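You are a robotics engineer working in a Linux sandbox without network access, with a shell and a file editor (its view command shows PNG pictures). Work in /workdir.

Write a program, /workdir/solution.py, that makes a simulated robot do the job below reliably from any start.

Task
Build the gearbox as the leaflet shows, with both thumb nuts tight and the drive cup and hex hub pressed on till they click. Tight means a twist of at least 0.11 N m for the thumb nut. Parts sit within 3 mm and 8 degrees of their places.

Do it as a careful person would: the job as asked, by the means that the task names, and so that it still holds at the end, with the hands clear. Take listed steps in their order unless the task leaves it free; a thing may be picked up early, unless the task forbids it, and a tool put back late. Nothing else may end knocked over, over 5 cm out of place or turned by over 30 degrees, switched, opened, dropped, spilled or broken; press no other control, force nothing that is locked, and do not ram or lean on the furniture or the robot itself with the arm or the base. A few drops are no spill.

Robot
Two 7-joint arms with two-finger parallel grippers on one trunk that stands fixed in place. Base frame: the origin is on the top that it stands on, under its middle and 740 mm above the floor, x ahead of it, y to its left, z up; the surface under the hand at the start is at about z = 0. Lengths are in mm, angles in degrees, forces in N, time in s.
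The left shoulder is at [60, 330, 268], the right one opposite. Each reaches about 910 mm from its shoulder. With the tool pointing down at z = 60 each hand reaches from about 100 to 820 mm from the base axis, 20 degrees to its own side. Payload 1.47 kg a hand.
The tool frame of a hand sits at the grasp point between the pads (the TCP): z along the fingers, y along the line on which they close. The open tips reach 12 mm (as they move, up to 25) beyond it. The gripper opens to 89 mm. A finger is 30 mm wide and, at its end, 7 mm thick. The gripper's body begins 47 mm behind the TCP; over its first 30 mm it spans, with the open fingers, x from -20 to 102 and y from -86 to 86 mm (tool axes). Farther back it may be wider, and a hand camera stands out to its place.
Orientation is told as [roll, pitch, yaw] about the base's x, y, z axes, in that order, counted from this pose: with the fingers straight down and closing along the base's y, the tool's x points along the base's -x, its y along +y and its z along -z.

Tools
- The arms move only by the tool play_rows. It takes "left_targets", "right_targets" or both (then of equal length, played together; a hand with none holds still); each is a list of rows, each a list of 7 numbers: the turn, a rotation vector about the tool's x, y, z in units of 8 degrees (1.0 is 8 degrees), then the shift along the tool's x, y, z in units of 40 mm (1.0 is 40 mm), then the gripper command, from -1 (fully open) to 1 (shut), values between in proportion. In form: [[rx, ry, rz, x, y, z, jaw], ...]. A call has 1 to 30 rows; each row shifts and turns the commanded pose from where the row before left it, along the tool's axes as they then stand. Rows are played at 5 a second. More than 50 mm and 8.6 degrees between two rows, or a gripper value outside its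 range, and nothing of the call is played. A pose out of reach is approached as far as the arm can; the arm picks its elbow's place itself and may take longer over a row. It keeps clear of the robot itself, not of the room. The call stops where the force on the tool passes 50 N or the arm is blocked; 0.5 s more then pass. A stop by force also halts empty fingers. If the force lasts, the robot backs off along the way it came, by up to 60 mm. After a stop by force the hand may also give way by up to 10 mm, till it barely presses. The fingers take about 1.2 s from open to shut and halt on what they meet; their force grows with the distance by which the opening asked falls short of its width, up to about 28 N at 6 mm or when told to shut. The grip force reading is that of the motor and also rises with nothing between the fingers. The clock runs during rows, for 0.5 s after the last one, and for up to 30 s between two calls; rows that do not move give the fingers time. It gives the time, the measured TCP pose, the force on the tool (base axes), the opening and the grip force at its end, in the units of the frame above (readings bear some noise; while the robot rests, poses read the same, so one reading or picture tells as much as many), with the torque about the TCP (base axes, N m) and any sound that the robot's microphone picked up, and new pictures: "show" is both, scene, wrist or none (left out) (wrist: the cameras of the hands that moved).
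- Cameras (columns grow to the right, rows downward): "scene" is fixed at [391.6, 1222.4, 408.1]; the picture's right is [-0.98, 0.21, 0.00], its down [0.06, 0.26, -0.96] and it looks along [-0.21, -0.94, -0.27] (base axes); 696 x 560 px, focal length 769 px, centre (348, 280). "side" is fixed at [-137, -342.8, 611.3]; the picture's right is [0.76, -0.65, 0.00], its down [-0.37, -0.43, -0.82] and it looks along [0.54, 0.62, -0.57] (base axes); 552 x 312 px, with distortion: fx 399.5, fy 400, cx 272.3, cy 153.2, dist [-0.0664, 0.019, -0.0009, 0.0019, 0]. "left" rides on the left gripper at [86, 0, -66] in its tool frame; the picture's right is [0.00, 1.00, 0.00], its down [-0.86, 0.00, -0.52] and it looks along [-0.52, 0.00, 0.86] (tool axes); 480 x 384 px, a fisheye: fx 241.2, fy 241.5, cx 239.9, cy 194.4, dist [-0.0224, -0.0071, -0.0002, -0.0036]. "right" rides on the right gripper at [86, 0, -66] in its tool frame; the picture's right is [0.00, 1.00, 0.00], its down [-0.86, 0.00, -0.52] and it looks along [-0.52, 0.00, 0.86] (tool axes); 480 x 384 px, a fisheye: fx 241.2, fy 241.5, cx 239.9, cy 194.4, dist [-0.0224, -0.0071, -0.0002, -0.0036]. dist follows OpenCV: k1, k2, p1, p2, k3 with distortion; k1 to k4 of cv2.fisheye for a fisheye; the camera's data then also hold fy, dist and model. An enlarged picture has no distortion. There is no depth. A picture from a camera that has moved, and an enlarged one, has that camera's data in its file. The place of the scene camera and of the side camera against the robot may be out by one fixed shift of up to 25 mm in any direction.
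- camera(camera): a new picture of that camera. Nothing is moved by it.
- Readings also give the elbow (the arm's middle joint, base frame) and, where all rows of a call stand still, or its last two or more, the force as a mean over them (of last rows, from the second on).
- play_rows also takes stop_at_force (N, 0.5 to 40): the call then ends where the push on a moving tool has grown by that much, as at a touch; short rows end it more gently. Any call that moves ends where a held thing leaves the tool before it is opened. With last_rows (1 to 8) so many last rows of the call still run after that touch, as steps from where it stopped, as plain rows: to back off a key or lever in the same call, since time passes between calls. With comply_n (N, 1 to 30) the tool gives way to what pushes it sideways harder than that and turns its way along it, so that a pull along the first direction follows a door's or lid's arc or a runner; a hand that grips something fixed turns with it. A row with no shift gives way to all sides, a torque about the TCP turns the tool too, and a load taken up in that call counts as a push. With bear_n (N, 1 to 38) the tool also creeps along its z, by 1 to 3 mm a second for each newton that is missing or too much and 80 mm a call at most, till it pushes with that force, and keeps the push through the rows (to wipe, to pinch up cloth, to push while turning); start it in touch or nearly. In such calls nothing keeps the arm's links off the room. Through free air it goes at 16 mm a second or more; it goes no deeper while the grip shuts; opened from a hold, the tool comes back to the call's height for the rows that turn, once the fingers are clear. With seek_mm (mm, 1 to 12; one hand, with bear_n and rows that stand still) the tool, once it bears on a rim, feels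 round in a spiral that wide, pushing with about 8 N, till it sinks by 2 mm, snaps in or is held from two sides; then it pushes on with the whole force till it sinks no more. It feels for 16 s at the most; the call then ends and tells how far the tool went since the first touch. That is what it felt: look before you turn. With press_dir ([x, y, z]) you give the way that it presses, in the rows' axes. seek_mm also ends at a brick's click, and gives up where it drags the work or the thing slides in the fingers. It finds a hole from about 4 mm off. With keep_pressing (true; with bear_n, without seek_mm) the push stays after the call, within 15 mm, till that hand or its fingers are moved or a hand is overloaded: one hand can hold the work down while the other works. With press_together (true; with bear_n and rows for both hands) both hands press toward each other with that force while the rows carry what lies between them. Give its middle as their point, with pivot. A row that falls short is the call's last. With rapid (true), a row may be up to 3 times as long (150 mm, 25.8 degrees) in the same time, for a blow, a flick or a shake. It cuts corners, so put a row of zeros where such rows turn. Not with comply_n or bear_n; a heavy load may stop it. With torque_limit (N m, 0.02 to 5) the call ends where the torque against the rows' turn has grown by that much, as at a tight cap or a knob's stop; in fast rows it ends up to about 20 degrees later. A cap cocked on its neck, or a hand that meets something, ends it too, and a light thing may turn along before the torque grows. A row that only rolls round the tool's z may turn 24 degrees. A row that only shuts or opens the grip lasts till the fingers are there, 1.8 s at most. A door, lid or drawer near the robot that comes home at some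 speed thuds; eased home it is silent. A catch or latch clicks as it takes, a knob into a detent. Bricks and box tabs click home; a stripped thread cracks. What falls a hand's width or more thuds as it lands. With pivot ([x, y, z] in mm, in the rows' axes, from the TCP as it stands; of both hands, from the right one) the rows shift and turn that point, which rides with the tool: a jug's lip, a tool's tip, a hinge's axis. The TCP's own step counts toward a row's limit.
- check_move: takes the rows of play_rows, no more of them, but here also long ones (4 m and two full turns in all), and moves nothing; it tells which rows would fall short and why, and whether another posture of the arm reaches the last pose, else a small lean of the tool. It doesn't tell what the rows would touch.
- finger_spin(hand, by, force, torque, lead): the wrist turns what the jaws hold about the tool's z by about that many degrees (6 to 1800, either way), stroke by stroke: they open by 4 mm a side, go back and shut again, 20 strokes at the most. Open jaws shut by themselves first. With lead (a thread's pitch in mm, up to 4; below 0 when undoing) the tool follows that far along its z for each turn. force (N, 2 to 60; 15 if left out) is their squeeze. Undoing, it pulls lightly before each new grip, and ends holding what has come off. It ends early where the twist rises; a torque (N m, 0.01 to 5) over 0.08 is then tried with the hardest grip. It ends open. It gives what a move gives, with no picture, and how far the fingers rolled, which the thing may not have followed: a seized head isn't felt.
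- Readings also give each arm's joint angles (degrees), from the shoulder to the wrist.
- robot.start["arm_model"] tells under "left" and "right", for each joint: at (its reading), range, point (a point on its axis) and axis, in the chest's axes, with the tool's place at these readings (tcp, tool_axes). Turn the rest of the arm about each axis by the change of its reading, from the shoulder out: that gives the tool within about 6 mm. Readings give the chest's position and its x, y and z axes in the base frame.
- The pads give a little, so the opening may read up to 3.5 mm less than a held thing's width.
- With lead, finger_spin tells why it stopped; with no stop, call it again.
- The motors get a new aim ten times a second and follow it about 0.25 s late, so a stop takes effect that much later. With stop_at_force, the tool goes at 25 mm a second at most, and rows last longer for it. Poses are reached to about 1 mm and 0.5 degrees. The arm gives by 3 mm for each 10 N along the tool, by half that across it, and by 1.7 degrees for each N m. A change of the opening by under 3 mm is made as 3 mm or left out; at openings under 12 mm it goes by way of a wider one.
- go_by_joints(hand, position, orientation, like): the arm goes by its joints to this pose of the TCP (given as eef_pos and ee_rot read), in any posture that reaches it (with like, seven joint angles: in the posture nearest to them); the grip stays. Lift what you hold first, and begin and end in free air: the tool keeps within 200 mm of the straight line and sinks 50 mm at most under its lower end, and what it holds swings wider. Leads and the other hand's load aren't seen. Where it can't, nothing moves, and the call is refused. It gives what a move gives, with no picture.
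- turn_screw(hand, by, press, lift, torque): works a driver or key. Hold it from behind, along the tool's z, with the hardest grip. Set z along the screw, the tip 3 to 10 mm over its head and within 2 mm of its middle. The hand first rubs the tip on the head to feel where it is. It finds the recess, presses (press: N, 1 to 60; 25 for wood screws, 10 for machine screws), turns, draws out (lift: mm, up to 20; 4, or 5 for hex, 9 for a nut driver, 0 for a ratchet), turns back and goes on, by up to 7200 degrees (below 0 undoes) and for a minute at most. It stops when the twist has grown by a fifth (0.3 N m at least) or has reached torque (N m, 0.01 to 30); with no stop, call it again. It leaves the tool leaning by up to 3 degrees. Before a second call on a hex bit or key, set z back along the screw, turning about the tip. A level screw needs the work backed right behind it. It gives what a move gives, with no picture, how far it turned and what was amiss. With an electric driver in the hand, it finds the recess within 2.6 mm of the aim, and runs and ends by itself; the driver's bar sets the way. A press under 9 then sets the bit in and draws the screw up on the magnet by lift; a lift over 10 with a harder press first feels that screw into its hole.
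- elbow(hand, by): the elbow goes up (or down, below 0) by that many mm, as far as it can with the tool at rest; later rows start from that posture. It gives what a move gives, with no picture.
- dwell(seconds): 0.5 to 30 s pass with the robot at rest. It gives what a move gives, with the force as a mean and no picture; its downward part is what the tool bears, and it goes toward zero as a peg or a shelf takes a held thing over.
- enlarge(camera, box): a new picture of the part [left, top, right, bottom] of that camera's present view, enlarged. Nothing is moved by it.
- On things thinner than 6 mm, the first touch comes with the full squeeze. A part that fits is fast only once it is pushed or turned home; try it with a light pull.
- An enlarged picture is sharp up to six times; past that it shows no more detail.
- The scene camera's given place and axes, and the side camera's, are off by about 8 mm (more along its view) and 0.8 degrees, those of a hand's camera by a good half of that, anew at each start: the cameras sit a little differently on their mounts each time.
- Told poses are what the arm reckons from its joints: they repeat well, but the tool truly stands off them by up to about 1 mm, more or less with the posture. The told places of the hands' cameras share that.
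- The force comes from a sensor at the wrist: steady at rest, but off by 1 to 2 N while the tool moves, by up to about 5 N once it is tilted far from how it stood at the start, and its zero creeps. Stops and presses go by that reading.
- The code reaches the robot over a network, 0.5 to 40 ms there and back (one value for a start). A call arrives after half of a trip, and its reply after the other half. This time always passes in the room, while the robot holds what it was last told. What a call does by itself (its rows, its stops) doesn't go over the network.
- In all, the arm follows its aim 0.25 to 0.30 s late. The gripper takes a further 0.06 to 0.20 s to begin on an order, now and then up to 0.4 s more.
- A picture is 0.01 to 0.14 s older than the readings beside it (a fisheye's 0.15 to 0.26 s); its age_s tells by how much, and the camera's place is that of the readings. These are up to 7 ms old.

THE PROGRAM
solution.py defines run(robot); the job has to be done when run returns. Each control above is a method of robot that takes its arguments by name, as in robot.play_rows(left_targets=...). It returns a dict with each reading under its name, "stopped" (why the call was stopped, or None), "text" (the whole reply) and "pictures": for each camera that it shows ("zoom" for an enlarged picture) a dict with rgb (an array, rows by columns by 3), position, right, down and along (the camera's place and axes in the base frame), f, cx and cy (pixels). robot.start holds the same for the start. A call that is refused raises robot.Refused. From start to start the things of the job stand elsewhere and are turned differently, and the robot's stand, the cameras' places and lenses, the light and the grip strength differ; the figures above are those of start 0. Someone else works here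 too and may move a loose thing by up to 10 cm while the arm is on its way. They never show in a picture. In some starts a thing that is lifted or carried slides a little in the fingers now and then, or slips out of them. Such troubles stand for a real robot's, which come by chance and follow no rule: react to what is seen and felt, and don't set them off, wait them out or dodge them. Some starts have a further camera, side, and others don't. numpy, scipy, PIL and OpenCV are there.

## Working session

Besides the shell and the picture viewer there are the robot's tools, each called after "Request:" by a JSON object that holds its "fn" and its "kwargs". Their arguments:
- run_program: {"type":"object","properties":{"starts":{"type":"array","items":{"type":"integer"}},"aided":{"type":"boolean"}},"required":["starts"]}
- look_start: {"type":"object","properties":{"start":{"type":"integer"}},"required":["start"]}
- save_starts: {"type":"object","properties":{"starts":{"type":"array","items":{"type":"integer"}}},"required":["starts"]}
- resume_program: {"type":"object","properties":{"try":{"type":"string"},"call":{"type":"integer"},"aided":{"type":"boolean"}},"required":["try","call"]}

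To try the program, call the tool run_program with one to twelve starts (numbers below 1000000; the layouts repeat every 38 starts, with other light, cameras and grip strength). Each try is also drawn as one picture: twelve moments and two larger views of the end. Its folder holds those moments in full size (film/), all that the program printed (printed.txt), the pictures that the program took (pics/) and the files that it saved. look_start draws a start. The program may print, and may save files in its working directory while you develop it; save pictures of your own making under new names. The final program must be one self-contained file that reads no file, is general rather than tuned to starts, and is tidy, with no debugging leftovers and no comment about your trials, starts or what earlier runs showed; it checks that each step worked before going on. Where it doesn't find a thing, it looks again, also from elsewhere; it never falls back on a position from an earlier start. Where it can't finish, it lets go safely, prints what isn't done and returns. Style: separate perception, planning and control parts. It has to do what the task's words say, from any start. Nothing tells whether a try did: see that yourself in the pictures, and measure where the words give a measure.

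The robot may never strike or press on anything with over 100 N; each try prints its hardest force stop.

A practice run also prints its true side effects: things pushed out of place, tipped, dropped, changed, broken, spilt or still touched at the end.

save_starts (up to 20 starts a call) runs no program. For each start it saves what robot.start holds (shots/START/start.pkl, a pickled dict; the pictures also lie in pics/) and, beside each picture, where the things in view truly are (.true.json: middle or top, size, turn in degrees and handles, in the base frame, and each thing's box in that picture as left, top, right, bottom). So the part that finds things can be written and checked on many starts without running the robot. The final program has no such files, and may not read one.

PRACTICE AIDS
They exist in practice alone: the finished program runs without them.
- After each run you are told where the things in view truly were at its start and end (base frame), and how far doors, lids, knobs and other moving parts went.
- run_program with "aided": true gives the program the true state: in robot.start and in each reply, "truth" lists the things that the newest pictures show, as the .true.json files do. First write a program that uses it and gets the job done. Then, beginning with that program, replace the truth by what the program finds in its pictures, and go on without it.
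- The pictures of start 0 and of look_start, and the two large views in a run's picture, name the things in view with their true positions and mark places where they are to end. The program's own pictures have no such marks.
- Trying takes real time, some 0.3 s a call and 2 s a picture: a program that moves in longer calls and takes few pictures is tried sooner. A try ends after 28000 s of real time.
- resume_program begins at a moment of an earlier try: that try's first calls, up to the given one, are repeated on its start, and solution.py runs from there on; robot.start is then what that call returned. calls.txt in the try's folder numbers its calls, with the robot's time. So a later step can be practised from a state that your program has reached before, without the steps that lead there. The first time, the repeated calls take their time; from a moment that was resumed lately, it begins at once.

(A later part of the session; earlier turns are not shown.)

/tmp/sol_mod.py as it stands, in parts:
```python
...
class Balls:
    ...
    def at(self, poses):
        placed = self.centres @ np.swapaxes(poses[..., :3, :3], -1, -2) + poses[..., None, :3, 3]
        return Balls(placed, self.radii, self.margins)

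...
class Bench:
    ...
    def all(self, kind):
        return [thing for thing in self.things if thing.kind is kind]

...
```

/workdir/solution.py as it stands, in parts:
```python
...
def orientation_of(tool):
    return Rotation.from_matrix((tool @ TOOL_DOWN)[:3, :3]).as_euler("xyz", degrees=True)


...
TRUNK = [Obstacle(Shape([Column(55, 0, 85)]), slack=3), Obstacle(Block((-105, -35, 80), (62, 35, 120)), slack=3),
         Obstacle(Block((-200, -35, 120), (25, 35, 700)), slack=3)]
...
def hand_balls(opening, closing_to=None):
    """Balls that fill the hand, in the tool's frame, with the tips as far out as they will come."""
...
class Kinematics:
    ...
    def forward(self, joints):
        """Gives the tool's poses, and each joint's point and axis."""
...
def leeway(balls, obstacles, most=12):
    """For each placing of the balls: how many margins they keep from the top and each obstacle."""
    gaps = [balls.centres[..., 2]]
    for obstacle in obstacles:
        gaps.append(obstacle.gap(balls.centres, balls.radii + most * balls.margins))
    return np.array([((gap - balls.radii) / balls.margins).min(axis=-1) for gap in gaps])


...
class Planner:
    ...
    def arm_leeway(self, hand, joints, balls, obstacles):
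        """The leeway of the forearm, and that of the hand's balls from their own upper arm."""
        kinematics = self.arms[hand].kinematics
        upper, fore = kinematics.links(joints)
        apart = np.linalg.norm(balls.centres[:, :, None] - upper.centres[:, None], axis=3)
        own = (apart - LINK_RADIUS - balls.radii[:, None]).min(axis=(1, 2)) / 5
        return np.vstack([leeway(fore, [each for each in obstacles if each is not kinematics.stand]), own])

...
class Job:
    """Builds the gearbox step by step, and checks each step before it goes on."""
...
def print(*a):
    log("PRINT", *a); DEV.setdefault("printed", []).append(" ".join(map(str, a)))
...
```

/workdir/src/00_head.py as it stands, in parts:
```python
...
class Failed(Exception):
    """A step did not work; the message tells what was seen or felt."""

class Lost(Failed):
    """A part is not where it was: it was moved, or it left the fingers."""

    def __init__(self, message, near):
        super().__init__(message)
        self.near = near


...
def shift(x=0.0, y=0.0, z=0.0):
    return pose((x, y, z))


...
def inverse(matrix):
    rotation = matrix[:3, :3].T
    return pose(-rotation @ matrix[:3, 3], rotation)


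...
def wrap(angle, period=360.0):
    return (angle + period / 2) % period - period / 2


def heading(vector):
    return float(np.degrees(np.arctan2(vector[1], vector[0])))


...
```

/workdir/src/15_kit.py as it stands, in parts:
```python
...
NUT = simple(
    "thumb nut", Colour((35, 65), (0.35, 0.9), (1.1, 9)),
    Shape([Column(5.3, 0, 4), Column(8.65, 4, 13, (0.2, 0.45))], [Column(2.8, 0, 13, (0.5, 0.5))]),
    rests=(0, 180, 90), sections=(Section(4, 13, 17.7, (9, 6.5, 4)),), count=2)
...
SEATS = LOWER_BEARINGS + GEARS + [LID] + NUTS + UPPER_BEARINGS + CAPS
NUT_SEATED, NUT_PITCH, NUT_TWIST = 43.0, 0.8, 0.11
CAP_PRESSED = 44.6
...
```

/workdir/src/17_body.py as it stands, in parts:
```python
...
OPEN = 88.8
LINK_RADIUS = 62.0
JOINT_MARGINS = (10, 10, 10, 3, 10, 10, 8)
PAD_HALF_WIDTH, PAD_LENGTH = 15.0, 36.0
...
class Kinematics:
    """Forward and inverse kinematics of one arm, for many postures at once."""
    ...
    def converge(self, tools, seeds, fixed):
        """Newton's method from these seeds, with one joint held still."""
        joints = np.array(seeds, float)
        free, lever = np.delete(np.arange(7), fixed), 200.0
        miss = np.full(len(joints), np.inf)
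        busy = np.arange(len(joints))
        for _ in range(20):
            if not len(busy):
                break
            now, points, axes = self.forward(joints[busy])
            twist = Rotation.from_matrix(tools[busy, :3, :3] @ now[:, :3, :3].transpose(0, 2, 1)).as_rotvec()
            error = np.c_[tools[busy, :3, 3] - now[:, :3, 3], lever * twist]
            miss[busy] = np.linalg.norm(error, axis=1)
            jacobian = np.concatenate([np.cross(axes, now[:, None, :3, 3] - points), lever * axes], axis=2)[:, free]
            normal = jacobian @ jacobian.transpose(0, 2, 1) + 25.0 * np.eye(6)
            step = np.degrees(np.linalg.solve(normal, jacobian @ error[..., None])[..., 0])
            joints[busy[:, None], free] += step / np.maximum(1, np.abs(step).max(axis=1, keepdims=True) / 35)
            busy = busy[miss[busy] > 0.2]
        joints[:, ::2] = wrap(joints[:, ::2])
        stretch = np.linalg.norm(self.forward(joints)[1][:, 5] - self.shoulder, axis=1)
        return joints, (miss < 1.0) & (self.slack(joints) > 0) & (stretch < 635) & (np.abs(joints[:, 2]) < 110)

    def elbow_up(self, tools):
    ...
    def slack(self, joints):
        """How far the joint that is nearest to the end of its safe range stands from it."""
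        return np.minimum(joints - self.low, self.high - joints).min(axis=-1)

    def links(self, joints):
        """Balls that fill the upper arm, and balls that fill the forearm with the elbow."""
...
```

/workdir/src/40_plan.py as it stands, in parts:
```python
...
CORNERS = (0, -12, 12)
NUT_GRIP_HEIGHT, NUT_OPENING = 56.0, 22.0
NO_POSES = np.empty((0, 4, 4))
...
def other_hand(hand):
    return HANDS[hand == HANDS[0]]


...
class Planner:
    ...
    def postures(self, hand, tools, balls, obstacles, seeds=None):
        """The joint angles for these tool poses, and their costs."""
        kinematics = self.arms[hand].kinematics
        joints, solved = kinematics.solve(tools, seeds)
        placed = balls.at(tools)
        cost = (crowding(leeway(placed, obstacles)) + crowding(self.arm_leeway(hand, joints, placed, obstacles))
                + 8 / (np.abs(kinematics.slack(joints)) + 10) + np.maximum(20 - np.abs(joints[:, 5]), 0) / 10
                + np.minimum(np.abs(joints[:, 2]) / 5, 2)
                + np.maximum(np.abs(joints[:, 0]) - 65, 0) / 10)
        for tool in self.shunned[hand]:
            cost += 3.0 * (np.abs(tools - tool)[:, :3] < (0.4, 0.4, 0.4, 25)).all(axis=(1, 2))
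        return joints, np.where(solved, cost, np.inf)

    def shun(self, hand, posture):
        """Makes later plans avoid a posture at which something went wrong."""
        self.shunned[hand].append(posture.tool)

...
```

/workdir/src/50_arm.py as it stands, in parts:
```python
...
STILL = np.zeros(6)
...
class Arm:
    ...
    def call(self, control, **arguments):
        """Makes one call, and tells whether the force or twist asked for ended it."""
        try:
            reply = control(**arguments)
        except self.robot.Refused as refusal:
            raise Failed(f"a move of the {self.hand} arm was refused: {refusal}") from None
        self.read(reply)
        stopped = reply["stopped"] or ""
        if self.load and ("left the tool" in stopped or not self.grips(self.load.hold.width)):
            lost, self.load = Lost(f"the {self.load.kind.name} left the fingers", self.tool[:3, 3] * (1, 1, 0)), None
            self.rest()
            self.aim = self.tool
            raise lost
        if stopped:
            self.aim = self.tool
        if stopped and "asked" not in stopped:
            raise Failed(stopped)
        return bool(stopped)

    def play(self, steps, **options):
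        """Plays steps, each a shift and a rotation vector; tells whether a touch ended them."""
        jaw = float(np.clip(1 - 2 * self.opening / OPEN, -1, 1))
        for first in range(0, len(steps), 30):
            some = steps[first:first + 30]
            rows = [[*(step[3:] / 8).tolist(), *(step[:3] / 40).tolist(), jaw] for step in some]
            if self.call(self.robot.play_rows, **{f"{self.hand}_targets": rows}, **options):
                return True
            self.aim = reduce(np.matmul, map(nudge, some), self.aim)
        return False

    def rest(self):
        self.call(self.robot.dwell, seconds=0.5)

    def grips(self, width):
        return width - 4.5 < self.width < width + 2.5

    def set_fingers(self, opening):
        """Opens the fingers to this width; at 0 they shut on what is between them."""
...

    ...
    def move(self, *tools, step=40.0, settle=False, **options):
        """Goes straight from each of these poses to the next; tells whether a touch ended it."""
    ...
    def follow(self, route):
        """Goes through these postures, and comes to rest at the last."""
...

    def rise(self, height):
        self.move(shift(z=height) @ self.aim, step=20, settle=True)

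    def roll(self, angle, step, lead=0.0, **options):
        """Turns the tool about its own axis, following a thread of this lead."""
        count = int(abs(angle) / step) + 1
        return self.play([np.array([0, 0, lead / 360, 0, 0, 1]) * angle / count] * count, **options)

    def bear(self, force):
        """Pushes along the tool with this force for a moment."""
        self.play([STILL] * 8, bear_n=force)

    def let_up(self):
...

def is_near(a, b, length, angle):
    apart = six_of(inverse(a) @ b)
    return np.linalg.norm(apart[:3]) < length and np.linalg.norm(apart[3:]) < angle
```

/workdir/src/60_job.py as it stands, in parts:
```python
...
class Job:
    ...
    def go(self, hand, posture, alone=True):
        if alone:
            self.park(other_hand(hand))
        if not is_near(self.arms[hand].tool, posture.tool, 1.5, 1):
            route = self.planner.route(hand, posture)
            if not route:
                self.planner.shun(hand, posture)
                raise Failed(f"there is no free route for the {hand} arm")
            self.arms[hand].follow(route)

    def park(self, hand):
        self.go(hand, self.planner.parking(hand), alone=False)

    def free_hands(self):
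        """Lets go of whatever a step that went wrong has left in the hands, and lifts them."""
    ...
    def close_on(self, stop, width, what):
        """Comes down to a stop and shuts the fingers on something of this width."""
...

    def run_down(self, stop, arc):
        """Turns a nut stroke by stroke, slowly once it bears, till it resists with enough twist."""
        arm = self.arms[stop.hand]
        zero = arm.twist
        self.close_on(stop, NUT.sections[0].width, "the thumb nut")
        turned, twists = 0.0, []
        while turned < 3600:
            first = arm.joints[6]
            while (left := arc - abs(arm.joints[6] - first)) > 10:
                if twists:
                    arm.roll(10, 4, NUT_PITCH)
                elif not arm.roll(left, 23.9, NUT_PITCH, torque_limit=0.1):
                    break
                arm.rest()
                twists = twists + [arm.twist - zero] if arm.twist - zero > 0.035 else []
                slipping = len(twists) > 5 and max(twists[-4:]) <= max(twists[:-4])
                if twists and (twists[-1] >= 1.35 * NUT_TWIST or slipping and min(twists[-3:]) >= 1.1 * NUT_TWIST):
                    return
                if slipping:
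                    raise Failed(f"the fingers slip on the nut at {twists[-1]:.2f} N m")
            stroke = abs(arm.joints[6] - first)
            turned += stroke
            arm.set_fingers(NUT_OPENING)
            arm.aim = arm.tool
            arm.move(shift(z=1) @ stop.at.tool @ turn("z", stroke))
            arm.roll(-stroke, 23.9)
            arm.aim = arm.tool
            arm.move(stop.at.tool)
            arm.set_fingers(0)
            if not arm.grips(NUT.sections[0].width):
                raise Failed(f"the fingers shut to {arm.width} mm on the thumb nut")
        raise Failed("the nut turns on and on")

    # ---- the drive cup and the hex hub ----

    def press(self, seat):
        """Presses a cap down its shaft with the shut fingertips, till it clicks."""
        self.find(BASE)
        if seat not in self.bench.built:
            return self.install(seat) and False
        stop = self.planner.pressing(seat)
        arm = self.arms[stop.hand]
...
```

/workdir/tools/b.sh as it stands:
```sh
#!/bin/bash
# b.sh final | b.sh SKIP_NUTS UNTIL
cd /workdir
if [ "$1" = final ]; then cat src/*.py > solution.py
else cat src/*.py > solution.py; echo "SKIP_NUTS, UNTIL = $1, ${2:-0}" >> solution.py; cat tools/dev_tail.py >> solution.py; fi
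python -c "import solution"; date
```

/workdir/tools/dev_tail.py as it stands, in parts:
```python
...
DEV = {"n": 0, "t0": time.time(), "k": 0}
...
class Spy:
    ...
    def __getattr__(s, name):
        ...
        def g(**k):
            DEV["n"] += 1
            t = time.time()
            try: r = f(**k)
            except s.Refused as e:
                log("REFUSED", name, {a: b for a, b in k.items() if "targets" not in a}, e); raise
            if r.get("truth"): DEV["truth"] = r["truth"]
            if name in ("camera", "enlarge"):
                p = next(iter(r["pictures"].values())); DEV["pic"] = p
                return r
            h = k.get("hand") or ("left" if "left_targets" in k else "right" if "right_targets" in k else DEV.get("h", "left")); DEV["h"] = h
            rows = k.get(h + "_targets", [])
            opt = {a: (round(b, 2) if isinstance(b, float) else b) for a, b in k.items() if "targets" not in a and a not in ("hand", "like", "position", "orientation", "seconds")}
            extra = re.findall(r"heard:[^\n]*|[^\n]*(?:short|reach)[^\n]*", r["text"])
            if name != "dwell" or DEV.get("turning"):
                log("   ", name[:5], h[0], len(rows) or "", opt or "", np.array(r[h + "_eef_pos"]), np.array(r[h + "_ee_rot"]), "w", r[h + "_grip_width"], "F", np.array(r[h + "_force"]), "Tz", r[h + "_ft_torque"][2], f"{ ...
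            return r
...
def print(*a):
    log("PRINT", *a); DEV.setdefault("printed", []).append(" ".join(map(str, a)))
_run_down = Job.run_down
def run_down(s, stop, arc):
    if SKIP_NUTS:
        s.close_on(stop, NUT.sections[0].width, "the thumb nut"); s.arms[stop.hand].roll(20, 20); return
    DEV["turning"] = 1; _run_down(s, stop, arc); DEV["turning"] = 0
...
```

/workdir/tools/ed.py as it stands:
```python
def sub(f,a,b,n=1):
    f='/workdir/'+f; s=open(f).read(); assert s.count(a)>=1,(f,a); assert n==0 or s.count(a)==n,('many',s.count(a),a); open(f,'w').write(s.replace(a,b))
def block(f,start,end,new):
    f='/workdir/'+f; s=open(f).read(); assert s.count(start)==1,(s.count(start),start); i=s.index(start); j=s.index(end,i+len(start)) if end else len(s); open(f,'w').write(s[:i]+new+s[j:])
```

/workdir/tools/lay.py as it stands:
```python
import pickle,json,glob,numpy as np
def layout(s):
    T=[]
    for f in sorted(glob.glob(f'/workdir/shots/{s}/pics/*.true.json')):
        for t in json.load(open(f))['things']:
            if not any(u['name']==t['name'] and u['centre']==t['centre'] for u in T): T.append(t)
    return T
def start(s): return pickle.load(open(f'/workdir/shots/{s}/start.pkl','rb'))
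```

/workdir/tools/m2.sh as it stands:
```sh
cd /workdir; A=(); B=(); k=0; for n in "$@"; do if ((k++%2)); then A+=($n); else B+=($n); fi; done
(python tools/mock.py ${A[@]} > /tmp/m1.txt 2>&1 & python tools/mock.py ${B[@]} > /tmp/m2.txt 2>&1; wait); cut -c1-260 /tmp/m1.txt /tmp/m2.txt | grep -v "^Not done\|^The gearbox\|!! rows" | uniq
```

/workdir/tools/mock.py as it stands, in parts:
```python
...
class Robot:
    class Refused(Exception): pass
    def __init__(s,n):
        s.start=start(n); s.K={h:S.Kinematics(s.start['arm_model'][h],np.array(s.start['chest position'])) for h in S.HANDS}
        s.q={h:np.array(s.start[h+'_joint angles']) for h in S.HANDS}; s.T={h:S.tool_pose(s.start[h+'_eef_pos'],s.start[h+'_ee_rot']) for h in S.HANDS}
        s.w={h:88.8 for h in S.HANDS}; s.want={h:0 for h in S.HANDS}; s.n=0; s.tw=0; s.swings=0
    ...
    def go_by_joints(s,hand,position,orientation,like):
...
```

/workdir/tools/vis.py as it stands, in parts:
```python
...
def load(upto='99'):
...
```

```bash
cd /workdir && mkdir -p old/ctx7 && cp src/*.py old/ctx7/ && python - <<'E'
import sys; sys.path.insert(0,'tools')
from ed import *
# ---- arm ----
block('src/50_arm.py','    def play(self, steps, **options):','    def rest(self):','''    def play(self, steps, openings=None, **options):
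        """Plays steps, each a shift and a rotation vector; tells whether a touch ended them."""
        jaws = np.clip(1 - 2 * np.array(openings or [self.opening] * len(steps)) / OPEN, -1, 1)
        rows = np.c_[np.array(steps)[:, 3:] / 8, np.array(steps)[:, :3] / 40, jaws].tolist()
        for first in range(0, len(steps), 30):
            if self.call(self.robot.play_rows, **{f"{self.hand}_targets": rows[first:first + 30]}, **options):
                return True
            self.aim = reduce(np.matmul, map(nudge, steps[first:first + 30]), self.aim)
        return False

''')
block('src/50_arm.py','    def rise(self, height):','    def bear(self, force):','''    def rise(self, height):
        if not is_near(self.tool, self.aim, 3, 2):
            self.aim = self.tool
        self.move(shift(z=height) @ self.aim, step=20, settle=True)

    def stroke(self, angle, opening, **options):
        """Turns a nut by this angle and goes back for a new grip; tells whether its twist ended that."""
        forth = rolls(angle, 23.9)
        return self.play(forth + [STILL] + [-step for step in forth] + [STILL],
                         [0] * len(forth) + [opening] * (len(forth) + 1) + [0], **options)

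''')
sub('src/50_arm.py','''def is_near(a, b''','''def rolls(angle, step):
    """Equal steps round the tool's own axis that follow a nut's thread."""
    count = int(abs(angle) / step) + 1
    return [np.array([0, 0, NUT_PITCH / 360, 0, 0, 1]) * angle / count] * count


def is_near(a, b''')
# ---- job ----
block('src/60_job.py','    def run_down(self, stop, arc):','    # ---- the drive cup','''    def run_down(self, stop, arc):
        """Turns a nut in quick strokes till it bears, and then slowly till it is tight."""
        arm = self.arms[stop.hand]
        self.close_on(stop, NUT_WIDTH, "the thumb nut")
        for _ in range(int(3600 / arc)):
            if arm.stroke(arc, NUT_OPENING, torque_limit=0.1):
                if self.nip_up(arm, self.grip_anew(stop, arc)):
                    return
                self.grip_anew(stop, arc)
            if not arm.grips(NUT_WIDTH):
                raise Failed(f"the fingers shut to {arm.width} mm on the thumb nut")
        raise Failed("the nut turns on and on")

    def grip_anew(self, stop, arc):
        """Goes back to the start of a stroke and grips the nut; gives the twist that the empty hand reads."""
        arm = self.arms[stop.hand]
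        arm.set_fingers(NUT_OPENING)
        turned = wrap(heading((inverse(stop.at.tool) @ arm.aim)[:, 0]) - arc / 2) + arc / 2
        arm.play(rolls(-turned, 23.9))
        arm.move(stop.at.tool, settle=True)
        zero = arm.twist
        arm.set_fingers(0)
        return zero

    def nip_up(self, arm, zero):
        """Turns a nut by small steps, and tells whether it has twice resisted with enough twist."""
        twists = []
        for count in range(12):
            arm.play(rolls(8, 4.1) + [STILL])
            twists = sorted(twists + [zero - arm.twist])
            if count > 0 and twists[-2] >= 1.3 * NUT_TWIST:
                return True
            if count > 2 and twists[-1] < 0.3 * NUT_TWIST:
                return False
        return twists[-2] >= 1.12 * NUT_TWIST

''')
sub('src/60_job.py','''            self.arms[hand].follow(route)
''','''            try:
                self.arms[hand].follow(route)
            except Refused:
                self.planner.shun(hand, posture, np.inf)
                raise
''')
sub('src/00_head.py','''class Lost(Failed):''','''class Refused(Failed):
    """The robot would not make a move."""


class Lost(Failed):''')
sub('src/50_arm.py','raise Failed(f"a move of','raise Refused(f"a move of')
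sub('src/15_kit.py','NUT_SEATED, NUT_PITCH, NUT_TWIST = 43.0, 0.8, 0.11','NUT_WIDTH, NUT_SEATED, NUT_PITCH, NUT_TWIST = 17.7, 43.0, 0.8, 0.11')
sub('src/40_plan.py','NUT_GRIP_HEIGHT, NUT_OPENING = 56.0','NUT_GRIP_HEIGHT, NUT_OPENING = 55.0')
sub('src/40_plan.py','''        for tool in self.shunned[hand]:
            cost += 3.0 * (np.abs(tools - tool)[:, :3] < (0.4, 0.4, 0.4, 25)).all(axis=(1, 2))
''','''        for tool, penalty in self.shunned[hand]:
            cost[(np.abs(tools - tool)[:, :3] < (0.4, 0.4, 0.4, 25)).all(axis=(1, 2))] += penalty
''')
sub('src/40_plan.py','''    def shun(self, hand, posture):''','''    def shun(self, hand, posture, penalty=3.0):''')
sub('src/40_plan.py','append(posture.tool)','append((posture.tool, penalty))')
sub('src/17_body.py','JOINT_MARGINS = (10, 10, 10, 3,','JOINT_MARGINS = (10, 10, 10, 7,')
sub('tools/dev_tail.py','s.close_on(stop, NUT.sections[0].width, "the thumb nut"); s.arms[stop.hand].roll(20, 20); return','s.close_on(stop, NUT_WIDTH, "the thumb nut"); s.arms[stop.hand].play(rolls(20, 20)); return')
sub('tools/dev_tail.py','''"FORCE"), extra or "")''','''"FORCE"), extra or "", *(["|", np.array(r[other_hand(h) + "_eef_pos"]), r[other_hand(h) + "_grip_width"], "J", np.round(r[h + "_joint angles"]).astype(int)] if DEV.get("turning") else []))''')
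E
grep -n "NUT_WIDTH\|17.7\|17\.3" src/*.py; time bash tools/m2.sh $(seq 0 37)
```

```text
src/15_kit.py:117:    rests=(0, 180, 90), sections=(Section(4, 13, 17.7, (9, 6.5, 4)),), count=2)
src/15_kit.py:177:NUT_WIDTH, NUT_SEATED, NUT_PITCH, NUT_TWIST = 17.7, 43.0, 0.8, 0.11
src/40_plan.py:409:        height, width = (NUT_SEATED + 9, 17.3) if far in built else (NUT_SEATED + 6, 4.9)
src/60_job.py:375:        self.close_on(stop, NUT_WIDTH, "the thumb nut")
src/60_job.py:381:            if not arm.grips(NUT_WIDTH):
1 14s calls 287 swings 82 gear:l8>30 cove:l15>15 gear:r35 arc216 gear:r50 arc216 cup:r30>60 hub:l28>60
fit the drive cup: there is no free route for the right arm
Traceback (most recent call last):
  File "/workdir/tools/mock.py", line 78, in <module>
    J.run(); print(n,f'{time.time()-t:.0f}s calls {R.n} swings {R.swings}',' '.join(l for l in log if not l.endswith('0>0') or len(l.split(':')[1])>4),flush=True)
    ~~~~~^^
  File "/tmp/sol_mod.py", line 2136, in run
    while self.steps and self.attempt(*self.steps[0]):
                         ~~~~~~~~~~~~^^^^^^^^^^^^^^^^
  File "/tmp/sol_mod.py", line 2146, in attempt
    self.free_hands()
    ~~~~~~~~~~~~~~~^^
  File "/tmp/sol_mod.py", line 2179, in free_hands
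    self.set_down(arm)
    ~~~~~~~~~~~~~^^^^^
  File "/workdir/tools/mock.py", line 68, in set_down
    def set_down(arm,goals=None): sd(arm,goals); log[-1]+=f">REST{S.tilt_of(B.things[-1].pose):.0f}"
                                  ~~^^^^^^^^^^^
  File "/tmp/sol_mod.py", line 2346, in set_down
    stop = self.planner.way_down(arm.hand, load, goals)
  File "/tmp/sol_mod.py", line 1753, in way_down
    if stop := next(filter(None, (self.nearest(self.leaves(hand, load.hold, rests)) for rests in stages)), None):
               ~~~~^^^^^^^^^^^^^^^^^^^^^^^^^^^^^^^^^^^^^^^^^^^^^^^^^^^^^^^^^^^^^^^^^^^^^^^^^^^^^^^^^^^^^^^^^^^^^
  File "/tmp/sol_mod.py", line 1753, in <genexpr>
    if stop := next(filter(None, (self.nearest(self.leaves(hand, load.hold, rests)) for rests in stages)), None):
                                                                                                 ^^^^^^
  File "/tmp/sol_mod.py", line 1761, in stages
    for poses in itertools.chain((self.handy(kind, each, goals, thing) for each in rests), rests):
                 ~~~~~~~~~~~~~~~^^^^^^^^^^^^^^^^^^^^^^^^^^^^^^^^^^^^^^^^^^^^^^^^^^^^^^^^^^^^^^^^^
  File "/tmp/sol_mod.py", line 1761, in <genexpr>
    for poses in itertools.chain((self.handy(kind, each, goals, thing) for each in rests), rests):
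                                  ~~~~~~~~~~^^^^^^^^^^^^^^^^^^^^^^^^^^
  File "/tmp/sol_mod.py", line 1767, in handy
    for (_, hold), hand in itertools.product(ranked_holds(kind, rests, goals), self.hands):
                                             ~~~~~~~~~~~~^^^^^^^^^^^^^^^^^^^^
  File "/tmp/sol_mod.py", line 1525, in ranked_holds
    leans = np.array([leans_of(poses @ hold.tool).min(initial=180) for poses in (starts, goals)])
                               ~~~~~~^~~~~~~~~~~
ValueError: matmul: Input operand 0 does not have enough dimensions (has 0, gufunc core with signature (n?,k),(k,m?)->(n?,m?) requires 1)
0 39s calls 308 swings 79 base:l0>REST0 bear:l30>30 bear:l30>30 bear:l30>30 nut:l15>15 gear:l35 arc240 nut:l15>15 gear:l50 arc240 bear:l30>30 bear:l30>30 cup:l30>REST90 cup:l45>45 hub:r43>45
2 19s calls 319 swings 92 base:r0>REST0 gear:r15>15 gear:l35 arc156 nut:r30>30 gear:l35 arc264 cup:l30>60 hub:r28>60
4 22s calls 297 swings 79 gear:r26>0 gear:r30>30 gear:l35 arc156 gear:l35 arc264 bear:l30>30 cup:r30>REST90 cup:r30>60 hub:r28>60
6 10s calls 257 swings 64 gear:r35 arc180 gear:l35 arc216 cup:r30>60 hub:r28>60
8 11s calls 282 swings 75 gear:r30>30 gear:r35 arc180 gear:r35 arc144 cup:r45>45 hub:r28>60
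10 20s calls 291 swings 76 bear:r30>30 gear:r35 arc156 gear:r60 arc264 bear:l30>30 bear:l30>30 bear:l30>30 cup:l0>REST90 cup:l30>60 hub:l28>60
12 24s calls 304 swings 81 base:l0>REST0 gear:r50 arc216 gear:r35 arc216 cup:r60>REST90 cup:r45>45 hub:r28>60
14 17s calls 311 swings 88 base:l0>REST0 gear:r35 arc144 gear:r35 arc264 cup:l30>60 hub:r43>45
16 41s calls 317 swings 86 base:l0>REST0 bear:l30>30 bear:l30>30 bear:l30>30 gear:l15>15 gear:l30>30 gear:l35 arc240 gear:l60 arc240 bear:l30>30 cup:l45>REST90 cup:r45>45 hub:r28>60
18 24s calls 284 swings 68 bear:l30>30 bear:l30>30 gear:l30>30 gear:r50 arc264 gear:l60 arc252 cup:l45>45 hub:l30>REST88 hub:r28>60
20 12s calls 294 swings 76 base:l0>REST0 gear:l15>15 gear:l35 arc264 gear:r50 arc228 cup:l30>60 hub:l58>30
22 24s calls 296 swings 80 base:l15>REST0 bear:l30>30 nut:l15>15 gear:l35 arc264 gear:r35 arc204 cup:l30>60 hub:r43>45
24 18s calls 258 swings 57 bear:l30>30 bear:l30>30 gear:l35 arc240 gear:r60 arc264 bear:l30>30 cup:l30>60 hub:l28>60
fit the hex hub: neither hand can get at the hex hub
26 47s calls 262 swings 71 gear:r15>15 gear:l50 arc264 gear:r60 arc264 cup:l30>60
28 18s calls 271 swings 68 bear:r30>30 cove:r15>15 gear:r50 arc264 gear:r35 arc264 bear:l30>30 bear:l30>30 bear:l30>30 cup:l30>60 hub:l28>60
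30 10s calls 281 swings 76 gear:r35 arc144 gear:r60 arc264 bear:r30>30 bear:l30>30 cup:l30>60 hub:l58>30
32 14s calls 290 swings 79 bear:r30>30 gear:r35 arc240 nut:r60>60 gear:l35 arc156 bear:l30>30 bear:l30>30 cup:r45>45 hub:r58>30
34 11s calls 254 swings 59 gear:r35 arc180 nut:r15>15 gear:l60 arc120 cup:r30>60 hub:r28>60
36 15s calls 288 swings 76 gear:r30>30 gear:r60 arc168 gear:r35 arc204 cup:r30>60 hub:r2>REST88 hub:r43>45
real	6m36.821s
user	7m12.447s
sys	0m0.643s
```

```bash
cd /workdir && sed -i 's/def set_down(arm,goals=None)/def set_down(arm,goals=S.NO_POSES)/' tools/mock.py && cat src/*.py > solution.py && cat >> solution.py <<'E'

def run(robot):
    import time
    np.set_printoptions(suppress=True, precision=0)
    f = open("log.txt", "w")
    J = Job(robot); arm = J.arms["right"]; K = arm.kinematics
    arm.rise(370 - arm.tool[2, 3])
    for q0 in ([12, -37, 0, 170, 62, 75, -140], [12, -37, 0, 170, 62, 75, 0], [12, -50, 0, 170, 0, 62, 0], [12, -60, 0, 170, 0, 52, 0], [12, -60, 0, 170, 0, 52, 150],
               [12, -37, 0, 170, 0, 90, 0], [30, -20, 0, 170, 0, 100, 0], [30, -45, 0, 170, -60, 70, 90]):
        for j4 in (170, 173, 175, 176.5, 178, 179.5):
            q = np.array(q0, float); q[3] = j4
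            T = K.forward(q)[0][0]
            b = hand_balls(OPEN).at(T[None])
            lee = min(leeway(b, TRUNK + [K.stand]).min(), J.planner.arm_leeway("right", q[None], b, TRUNK).min())
            if T[2, 3] < 75 or lee < 0.5:
                f.write(f"{q} skipped z {T[2,3]:.0f} lee {lee:.1f}\n"); continue
            try:
                r = robot.go_by_joints(hand="right", position=T[:3, 3].tolist(), orientation=orientation_of(T).tolist(), like=q.tolist())
                f.write(f"{q} {T[:3,3]} lee {lee:.1f} -> {np.array(r['right_joint angles'])} {np.array(r['right_eef_pos'])} {r['stopped']}\n")
            except robot.Refused as e:
                f.write(f"{q} {T[:3,3]} lee {lee:.1f} REFUSED {e}\n")
            f.flush()
E
python -c "import solution"; python tools/lay.py; python - <<'E'
import sys; sys.path.insert(0,'/workdir/tools')
from lay import *
for s in (0,22,16):
    print(s,[(t['name'][:12],t['centre'][:2]) for t in layout(s) if t['centre'][1]<0])
E
```

```text
0 [('thumb nut', [558.0, -24.0])]
22 [('input gear', [246.0, -94.0])]
16 []
```

Request:
{"fn": "run_program", "kwargs": {"starts": [16], "aided": true}}

```text
start 16: the program ran to its end; ended at 41 s after 39 calls; force stops 0; side effects: none; picture: runs/024_start16/film.png
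truly, at the start (base frame, mm): gearbox base middle [322.0, 470.0, 27.0], turned 90.0 degrees; skate bearing middle [162.0, 555.0, 17.0], turned -90.0 degrees; skate bearing middle [163.0, 513.0, 17.0], turned -90.0 degrees; skate bearing middle [163.0, 471.0, 17.0], turned -90.0 degrees; skate bearing middle [204.0, 555.0, 17.0], turned -90.0 degrees; skate bearing middle [205.0, 513.0, 17.0], turned -90.0 degrees; skate bearing middle [205.0, 471.0, 17.0], turned -90.0 degrees; input gear middle [403.0, 124.0, 28.0], turned 39.0 degrees; cluster gear middle [237.0, 365.0, 21.0], turned -84.0 degrees; output gear middle [63.0, 180.0, 28.0], turned -105.0 degrees; gearbox cover middle [378.0, 300.0, 16.0], turned 75.0 degrees; thumb nut middle [455.0, 56.0, 7.0], turned 128.0 degrees; thumb nut middle [274.0, 277.0, 7.0], turned -11.0 degrees; drive cup middle [139.0, 404.0, 8.0], turned -145.0 degrees; hex hub middle [406.0, 32.0, 8.0], turned -67.0 degrees; short spring middle [265.0, 780.0, 9.0], turned -90.0 degrees
truly, at the end (base frame, mm): gearbox base middle [322.0, 470.0, 27.0], turned 90.0 degrees; skate bearing middle [162.0, 555.0, 17.0], turned -90.0 degrees; skate bearing middle [163.0, 513.0, 17.0], turned -90.0 degrees; skate bearing middle [163.0, 471.0, 17.0], turned -90.0 degrees; skate bearing middle [204.0, 555.0, 17.0], turned -90.0 degrees; skate bearing middle [205.0, 513.0, 17.0], turned -90.0 degrees; skate bearing middle [205.0, 471.0, 17.0], turned -90.0 degrees; input gear middle [403.0, 124.0, 28.0], turned 39.0 degrees; cluster gear middle [237.0, 365.0, 21.0], turned -84.0 degrees; output gear middle [63.0, 180.0, 28.0], turned -105.0 degrees; gearbox cover middle [378.0, 300.0, 16.0], turned 75.0 degrees; thumb nut middle [455.0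, 56.0, 7.0], turned 128.0 degrees; thumb nut middle [274.0, 277.0, 7.0], turned -11.0 degrees; drive cup middle [139.0, 404.0, 8.0], turned -145.0 degrees; hex hub middle [406.0, 32.0, 8.0], turned -67.0 degrees; short spring middle [265.0, 780.0, 9.0], turned -90.0 degrees
```

```bash
cd /workdir && sed -E 's/ +/ /g; s/\. / /g; s/\.\]/]/g' runs/024_start16/log.txt | cut -c1-150
```

```text
[ 12 -37 0 170 62 75 -140] [ 215 -100 188] lee 12.1 -> [ 14 -37 -2 170 62 74 -140] [ 215 -100 187] None
[ 12 -37 0 173 62 75 -140] [ 197 -103 171] lee 12.3 -> [ 14 -37 -2 173 62 74 -140] [ 197 -104 171] None
[ 12 -37 0 175 62 75 -140] [ 184 -106 160] lee 11.1 -> [ 14 -37 -2 175 62 74 -140] [ 184 -106 160] None
[ 12 -37 0 176 62 75 -140] [ 174 -108 152] lee 10.1 REFUSED it found no way there; nothing moved
[ 12 -37 0 178 62 75 -140] [ 164 -110 145] lee 9.2 REFUSED it found no way there; nothing moved
[ 12 -37 0 180 62 75 -140] [ 154 -112 138] lee 8.2 REFUSED it found no way there; nothing moved
[ 12 -37 0 170 62 75 0] [ 215 -100 188] lee 12.2 -> [ 12 -37 -0 170 62 75 0] [ 215 -100 188] None
[ 12 -37 0 173 62 75 0] [ 197 -103 171] lee 12.3 -> [ 12 -37 -0 173 62 75 -0] [ 197 -103 171] None
[ 12 -37 0 175 62 75 0] [ 184 -106 160] lee 11.1 -> [ 12 -37 0 175 62 75 0] [ 184 -106 160] None
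[ 12 -37 0 176 62 75 0] [ 174 -108 152] lee 10.1 REFUSED it found no way there; nothing moved
[ 12 -37 0 178 62 75 0] [ 165 -110 145] lee 9.2 REFUSED it found no way there; nothing moved
[ 12 -37 0 180 62 75 0] [ 154 -112 138] lee 8.2 REFUSED it found no way there; nothing moved
[ 12 -50 0 170 0 62 0] [ 267 -286 143] lee 12.6 -> [ 12 -50 0 170 0 62 -0] [ 268 -286 144] None
[ 12 -50 0 173 0 62 0] [ 249 -290 123] lee 11.8 -> [ 12 -50 0 173 0 62 -0] [ 248 -290 123] None
[ 12 -50 0 175 0 62 0] [ 236 -292 109] lee 10.7 -> [ 12 -50 1 175 0 62 0] [ 236 -292 109] None
[ 12 -50 0 176 0 62 0] [ 226 -295 100] lee 9.2 -> [ 12 -50 0 176 0 62 -0] [ 226 -294 100] None
[ 12 -50 0 178 0 62 0] [ 215 -297 91] lee 7.6 -> [ 12 -50 0 178 0 62 -0] [ 216 -297 90] None
[ 12 -50 0 180 0 62 0] [ 205 -299 82] lee 6.0 -> [ 12 -50 0 180 0 62 -0] [ 205 -299 81] None
[ 12 -60 0 170 0 52 0] [ 323 -274 204] lee 12.5 -> [ 12 -57 1 172 0 54 -0] [ 302 -278 170] stopped (right hand): the arm was blocked; the commanded po
[ 12 -60 0 173 0 52 0] [ 310 -277 179] lee 12.2 -> [ 9 -58 4 172 4 53 -3] [ 306 -278 174] stopped (right hand): the arm was blocked; the commanded pos
[ 12 -60 0 175 0 52 0] [ 300 -279 162] lee 11.2 -> [ 9 -60 4 175 4 52 -3] [ 300 -281 162] stopped (right hand): the arm was blocked (forearm on someth
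[ 12 -60 0 176 0 52 0] [ 292 -280 150] lee 10.6 -> [ 11 -60 1 176 1 52 -1] [ 294 -281 151] stopped (right hand): the arm was blocked (forearm on somet
[ 12 -60 0 178 0 52 0] [ 284 -282 138] lee 10.0 -> [ 11 -60 1 178 1 52 -1] [ 284 -283 137] None
[ 12 -60 0 180 0 52 0] [ 276 -284 126] lee 9.5 -> [ 11 -60 1 180 1 52 -1] [ 275 -285 125] None
[ 12 -60 0 170 0 52 150] [ 324 -274 204] lee 12.5 -> [ 9 -60 4 180 4 52 -2] [ 276 -287 125] stopped (right hand): the arm was blocked (forearm on some
[ 12 -60 0 173 0 52 150] [ 310 -277 179] lee 12.2 -> [ 11 -60 1 175 0 52 106] [ 301 -282 162] stopped (right hand): the arm was blocked (forearm on so
[ 12 -60 0 175 0 52 150] [ 300 -279 162] lee 11.3 -> [ 10 -60 3 175 3 52 148] [ 300 -279 163] None
[ 12 -60 0 176 0 52 150] [ 292 -281 150] lee 10.6 -> [ 10 -60 3 176 4 52 148] [ 293 -280 150] None
[ 12 -60 0 178 0 52 150] [ 284 -282 138] lee 10.1 -> [ 9 -60 4 178 4 52 147] [ 285 -284 138] stopped (right hand): the arm was blocked (forearm on som
[ 12 -60 0 180 0 52 150] [ 276 -284 126] lee 9.6 -> [ 10 -60 2 180 3 52 148] [ 276 -284 126] None
[ 12 -37 0 170 0 90 0] skipped z 124 lee -0.9
[ 12 -37 0 173 0 90 0] skipped z 115 lee -4.2
[ 12 -37 0 175 0 90 0] skipped z 109 lee -6.5
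[ 12 -37 0 176 0 90 0] skipped z 105 lee -8.2
[ 12 -37 0 178 0 90 0] skipped z 102 lee -10.0
[ 12 -37 0 180 0 90 0] skipped z 99 lee -11.7
[ 30 -20 0 170 0 100 0] skipped z 148 lee -12.2
[ 30 -20 0 173 0 100 0] skipped z 147 lee -11.0
[ 30 -20 0 175 0 100 0] skipped z 146 lee -13.4
[ 30 -20 0 176 0 100 0] skipped z 147 lee -15.2
[ 30 -20 0 178 0 100 0] skipped z 147 lee -15.6
[ 30 -20 0 180 0 100 0] skipped z 148 lee -15.3
[ 30 -45 0 170 -60 70 90] [ 343 -372 206] lee 12.2 -> [ 11 -59 2 179 -2 53 144] [ 273 -292 125] stopped (right hand): the arm was blocked (forearm on 
[ 30 -45 0 173 -60 70 90] [ 328 -381 185] lee 12.3 -> [ 12 -59 2 179 -5 54 140] [ 272 -300 124] stopped (right hand): the arm was blocked (forearm on 
[ 30 -45 0 175 -60 70 90] [ 318 -387 172] lee 11.4 -> [ 12 -58 2 178 -7 55 138] [ 271 -308 124] stopped (right hand): the arm was blocked (forearm on 
[ 30 -45 0 176 -60 70 90] [ 310 -391 163] lee 10.6 -> [ 12 -58 2 178 -9 56 136] [ 270 -313 125] stopped (right hand): the arm was blocked (forearm on 
[ 30 -45 0 178 -60 70 90] [ 302 -396 154] lee 9.9 -> [ 12 -58 2 178 -12 56 133] [ 268 -320 122] stopped (right hand): the arm was blocked (forearm on 
[ 30 -45 0 180 -60 70 90] [ 294 -400 145] lee 9.1 -> [ 12 -57 3 178 -13 57 131] [ 267 -325 122] stopped (right hand): the arm was blocked; the command
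```

```bash
cd /workdir && grep -m2 "forearm" runs/024_start16/log.txt | cut -c100-400; ls runs/024_start16/film | head -20; cat tools/mont.py
```

```text
  -3.] [ 300. -281.  162.] stopped (right hand): the arm was blocked (forearm on something outside); the commanded pose is now the measured one
  -1.] [ 294. -281.  151.] stopped (right hand): the arm was blocked (forearm on something outside); the commanded pose is now the measured one
00_0s.png
01_5s.png
02_5s.png
03_10s.png
04_16s.png
05_22s.png
06_22s.png
07_30s.png
08_35s.png
09_40s.png
10_40s.png
11_41s.png
import sys
from PIL import Image, ImageDraw
def mont(files,out,cols=3,size=None,label=True):
    ims=[Image.open(f).convert('RGB') for f in files]
    if size: ims=[i.resize((size,int(i.height*size/i.width)),Image.LANCZOS) for i in ims]
    w=max(i.width for i in ims);h=max(i.height for i in ims)
    rows=(len(ims)+cols-1)//cols
    M=Image.new('RGB',(w*cols,h*rows))
    d=ImageDraw.Draw(M)
    for k,i in enumerate(ims):
        M.paste(i,((k%cols)*w,(k//cols)*h))
        if label: d.text(((k%cols)*w+3,(k//cols)*h+3),files[k].split('/')[-1][:-4] if 'shots' not in files[k] else files[k].split('/')[1],fill=(255,255,0))
    M.save(out)
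if __name__=='__main__':
    out=sys.argv[1];cols=int(sys.argv[2]);size=int(sys.argv[3]) or None
    mont(sys.argv[4:],out,cols,size)
```

View /workdir/runs/024_start16/film.png

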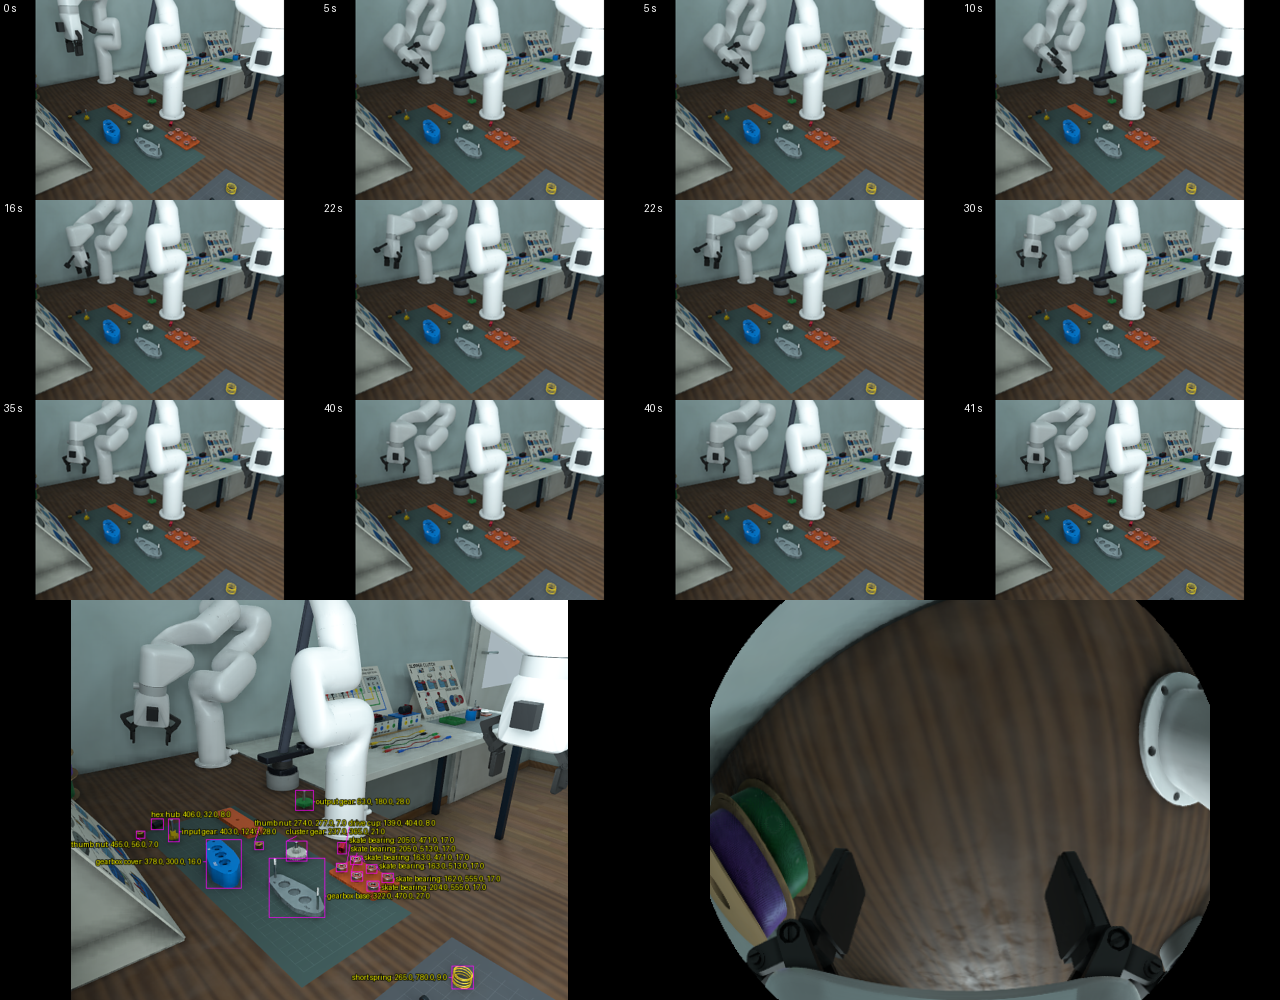

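```bash
cd /workdir && python - <<'E'
import sys; sys.path.insert(0,'tools')
from ed import *
sub('src/17_body.py','JOINT_MARGINS = (10, 10, 10, 7,','JOINT_MARGINS = (10, 10, 10, 3,')
sub('src/17_body.py','''        return joints, (miss < 1.0) & (self.slack(joints) > 0) & (stretch < 635) & (np.abs(joints[:, 2]) < 110)
''','''        fold = joints[:, 3] + np.minimum(np.abs(joints[:, 4]), 45) / 11
        easy = (self.slack(joints) > 0) & (stretch < 635) & (fold < self.high[3]) & (np.abs(joints[:, 2]) < 110)
        return joints, (miss < 1.0) & easy
''')
from vis import *; from lay import *
S=load(); st=start(16); K=S.Kinematics(st['arm_model']['right'],np.array(st['chest position']))
for q in ([11,-60,1,176,1,52,0],[12,-57,1,172,0,54,0],[12,-58,2,178,-9,56,136]):
    u,f=K.links(np.array([q],float)); print((f.centres[0,:,1]-f.radii).min().round(), (u.centres[0,:,1]-u.radii).min().round(), f.centres[0,-1].round())
E
time bash tools/m2.sh 3 26; tools/b.sh 0 0
```

```text
-452.0 -430.0 [-164. -372.  460.]
-454.0 -430.0 [-153. -374.  472.]
-454.0 -430.0 [-156. -374.  468.]
26 19s calls 281 swings 72 gear:r15>15 gear:l50 arc264 gear:r50 arc228 cup:r30>60 hub:r30>REST88 hub:r43>45
fit the drive cup: there is no free route for the right arm
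3 22s calls 317 swings 91 gear:r15>15 gear:l30>30 gear:r35 arc228 gear:l60 arc264 bear:l30>30 bear:l30>30 bear:l30>30 cup:r45>REST90 cup:r45>45 hub:l28>60
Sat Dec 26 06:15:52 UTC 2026
real	0m22.714s
user	0m41.871s
sys	0m0.157s
```

```bash
cd /workdir && python - <<'E'
import sys; sys.path.insert(0,'tools')
from ed import *
sub('tools/dev_tail.py','''DEV.setdefault("printed", []).append(" ".join(map(str, a)))''','''DEV.setdefault("printed", []).append(" ".join(map(str, a)))
    if sum(p.startswith("tighten") for p in DEV["printed"]) >= 3: raise RuntimeError("dev abort")''')
E
tools/b.sh 0 0
```

```text
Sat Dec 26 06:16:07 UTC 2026
```

Request:
{"fn": "run_program", "kwargs": {"starts": [39,41]}}

```text
start 39: the program ran to its end; ended at 556 s after 397 calls; force stops 0; side effects: gearbox base is still touched; picture: runs/025_start39/film.png
truly, at the start (base frame, mm): gearbox base middle [295.0, 129.0, 27.0], turned -151.0 degrees; skate bearing middle [357.0, 352.0, 17.0], turned -85.0 degrees; skate bearing middle [360.0, 310.0, 17.0], turned -85.0 degrees; skate bearing middle [364.0, 268.0, 17.0], turned -85.0 degrees; skate bearing middle [398.0, 355.0, 17.0], turned -85.0 degrees; skate bearing middle [402.0, 313.0, 17.0], turned -85.0 degrees; skate bearing middle [406.0, 272.0, 17.0], turned -85.0 degrees; input gear middle [416.0, 188.0, 28.0], turned -123.0 degrees; cluster gear middle [189.0, -16.0, 20.0], turned -85.0 degrees; output gear middle [223.0, -211.0, 28.0], turned -154.0 degrees; gearbox cover middle [241.0, 396.0, 16.0], turned 6.0 degrees; thumb nut middle [324.0, -124.0, 7.0], turned 99.0 degrees; thumb nut middle [482.0, 251.0, 7.0], turned -23.0 degrees; drive cup middle [456.0, -47.0, 8.0], turned 5.0 degrees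; hex hub middle [404.0, 10.0, 8.0], turned 51.0 degrees; bearing rack middle [381.0, 312.0, 9.0], turned -85.0 degrees
truly, at the end (base frame, mm): gearbox base middle [298.0, 104.0, 27.0], turned -175.0 degrees; skate bearing middle [356.0, 351.0, 17.0], turned -86.0 degrees; skate bearing middle [270.0, 101.0, 9.0], turned 176.0 degrees; skate bearing middle [332.0, 107.0, 9.0], turned 146.0 degrees; skate bearing middle [397.0, 354.0, 17.0], turned -86.0 degrees; skate bearing middle [400.0, 313.0, 17.0], turned -86.0 degrees; skate bearing middle [301.0, 104.0, 9.0], turned -155.0 degrees; input gear middle [332.0, 107.0, 33.0], turned 173.0 degrees; cluster gear middle [301.0, 104.0, 26.0], turned -119.0 degrees; output gear middle [270.0, 102.0, 33.0], turned 80.0 degrees; gearbox cover middle [298.0, 103.0, 26.0], turned -175.0 degrees; thumb nut middle [324.0, -124.0, 7.0], turned 99.0 degrees; thumb nut middle [361.0, 109.0, 49.0], turned -109.0 degrees; drive cup middle [456.0, -47.0, 8.0], turned 5.0 degrees; hex hub middle [404.0, 10.0, 8.0], turned 51.0 degrees; gear rack middle [148.0, 9.0, 6.0], turned -94.0 degrees
re}")
    ~~~~~^^^^^^^^^^^^^^^^^^^^^^
  File "solution.py", line 2655, in print
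    if sum(p.startswith("tighten") for p in DEV["printed"]) >= 3: raise RuntimeError("dev abort")
                                                                  ^^^^^^^^^^^^^^^^^^^^^^^^^^^^^^^
RuntimeError: dev abort

1456s 397 calls; 2 troubles; tighten the IN thumb nut: the base is not where it was tighten the IN thumb nut: the fingers shut to 0.0 mm on the thumb nut

start 41: the program ran to its end; ended at 107 s after 89 calls; force stops 0; side effects: none; picture: runs/025_start41/film.png
truly, at the start (base frame, mm): gearbox base middle [271.0, 96.0, 27.0], turned -115.0 degrees; skate bearing middle [120.0, 249.0, 17.0], turned -89.0 degrees; skate bearing middle [121.0, 207.0, 17.0], turned -89.0 degrees; skate bearing middle [122.0, 165.0, 17.0], turned -89.0 degrees; skate bearing middle [162.0, 250.0, 17.0], turned -89.0 degrees; skate bearing middle [163.0, 208.0, 17.0], turned -89.0 degrees; skate bearing middle [164.0, 166.0, 17.0], turned -89.0 degrees; input gear middle [81.0, 38.0, 28.0], turned -112.0 degrees; cluster gear middle [12.0, 149.0, 21.0], turned -88.0 degrees; output gear middle [309.0, -275.0, 28.0], turned 113.0 degrees; gearbox cover middle [335.0, 297.0, 16.0], turned -84.0 degrees; thumb nut middle [323.0, -191.0, 7.0], turned -80.0 degrees; thumb nut middle [347.0, -21.0, 7.0], turned 28.0 degrees; drive cup middle [33.0, -139.0, 8.0], turned -94.0 degrees; hex hub middle [298.0, -142.0, 8.0], turned -156.0 degrees; leaflet middle [529.0, 34.0, 133.0], turned -91.0 degrees
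truly, at the end (base frame, mm): gearbox base middle [268.0, 97.0, 27.0], turned -115.0 degrees; skate bearing middle [120.0, 249.0, 17.0], turned -89.0 degrees; skate bearing middle [120.0, 207.0, 17.0], turned -89.0 degrees; skate bearing middle [121.0, 165.0, 17.0], turned -89.0 degrees; skate bearing middle [162.0, 250.0, 17.0], turned -89.0 degrees; skate bearing middle [162.0, 208.0, 17.0], turned -89.0 degrees; skate bearing middle [283.0, 128.0, 9.0], turned -87.0 degrees; input gear middle [81.0, 38.0, 28.0], turned -112.0 degrees; cluster gear middle [12.0, 149.0, 21.0], turned -88.0 degrees; output gear middle [309.0, -275.0, 28.0], turned 113.0 degrees; gearbox cover middle [335.0, 297.0, 16.0], turned -84.0 degrees; thumb nut middle [323.0, -191.0, 7.0], turned -80.0 degrees; thumb nut middle [347.0, -21.0, 7.0], turned 28.0 degrees; drive cup middle [33.0, -139.0, 8.0], turned -94.0 degrees; hex hub middle [298.0, -142.0, 8.0], turned -156.0 degrees; shock body middle [200.0, 670.0, 75.0], turned -90.0 degrees
169s 89 calls; 4 troubles; fit the middle bearing in the base: a move of the right arm was refused: it found no way there; nothing moved Not done: fit the middle bearing in the base; fit the OUT bearing in the base; fit the input gear; fit the clu
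```

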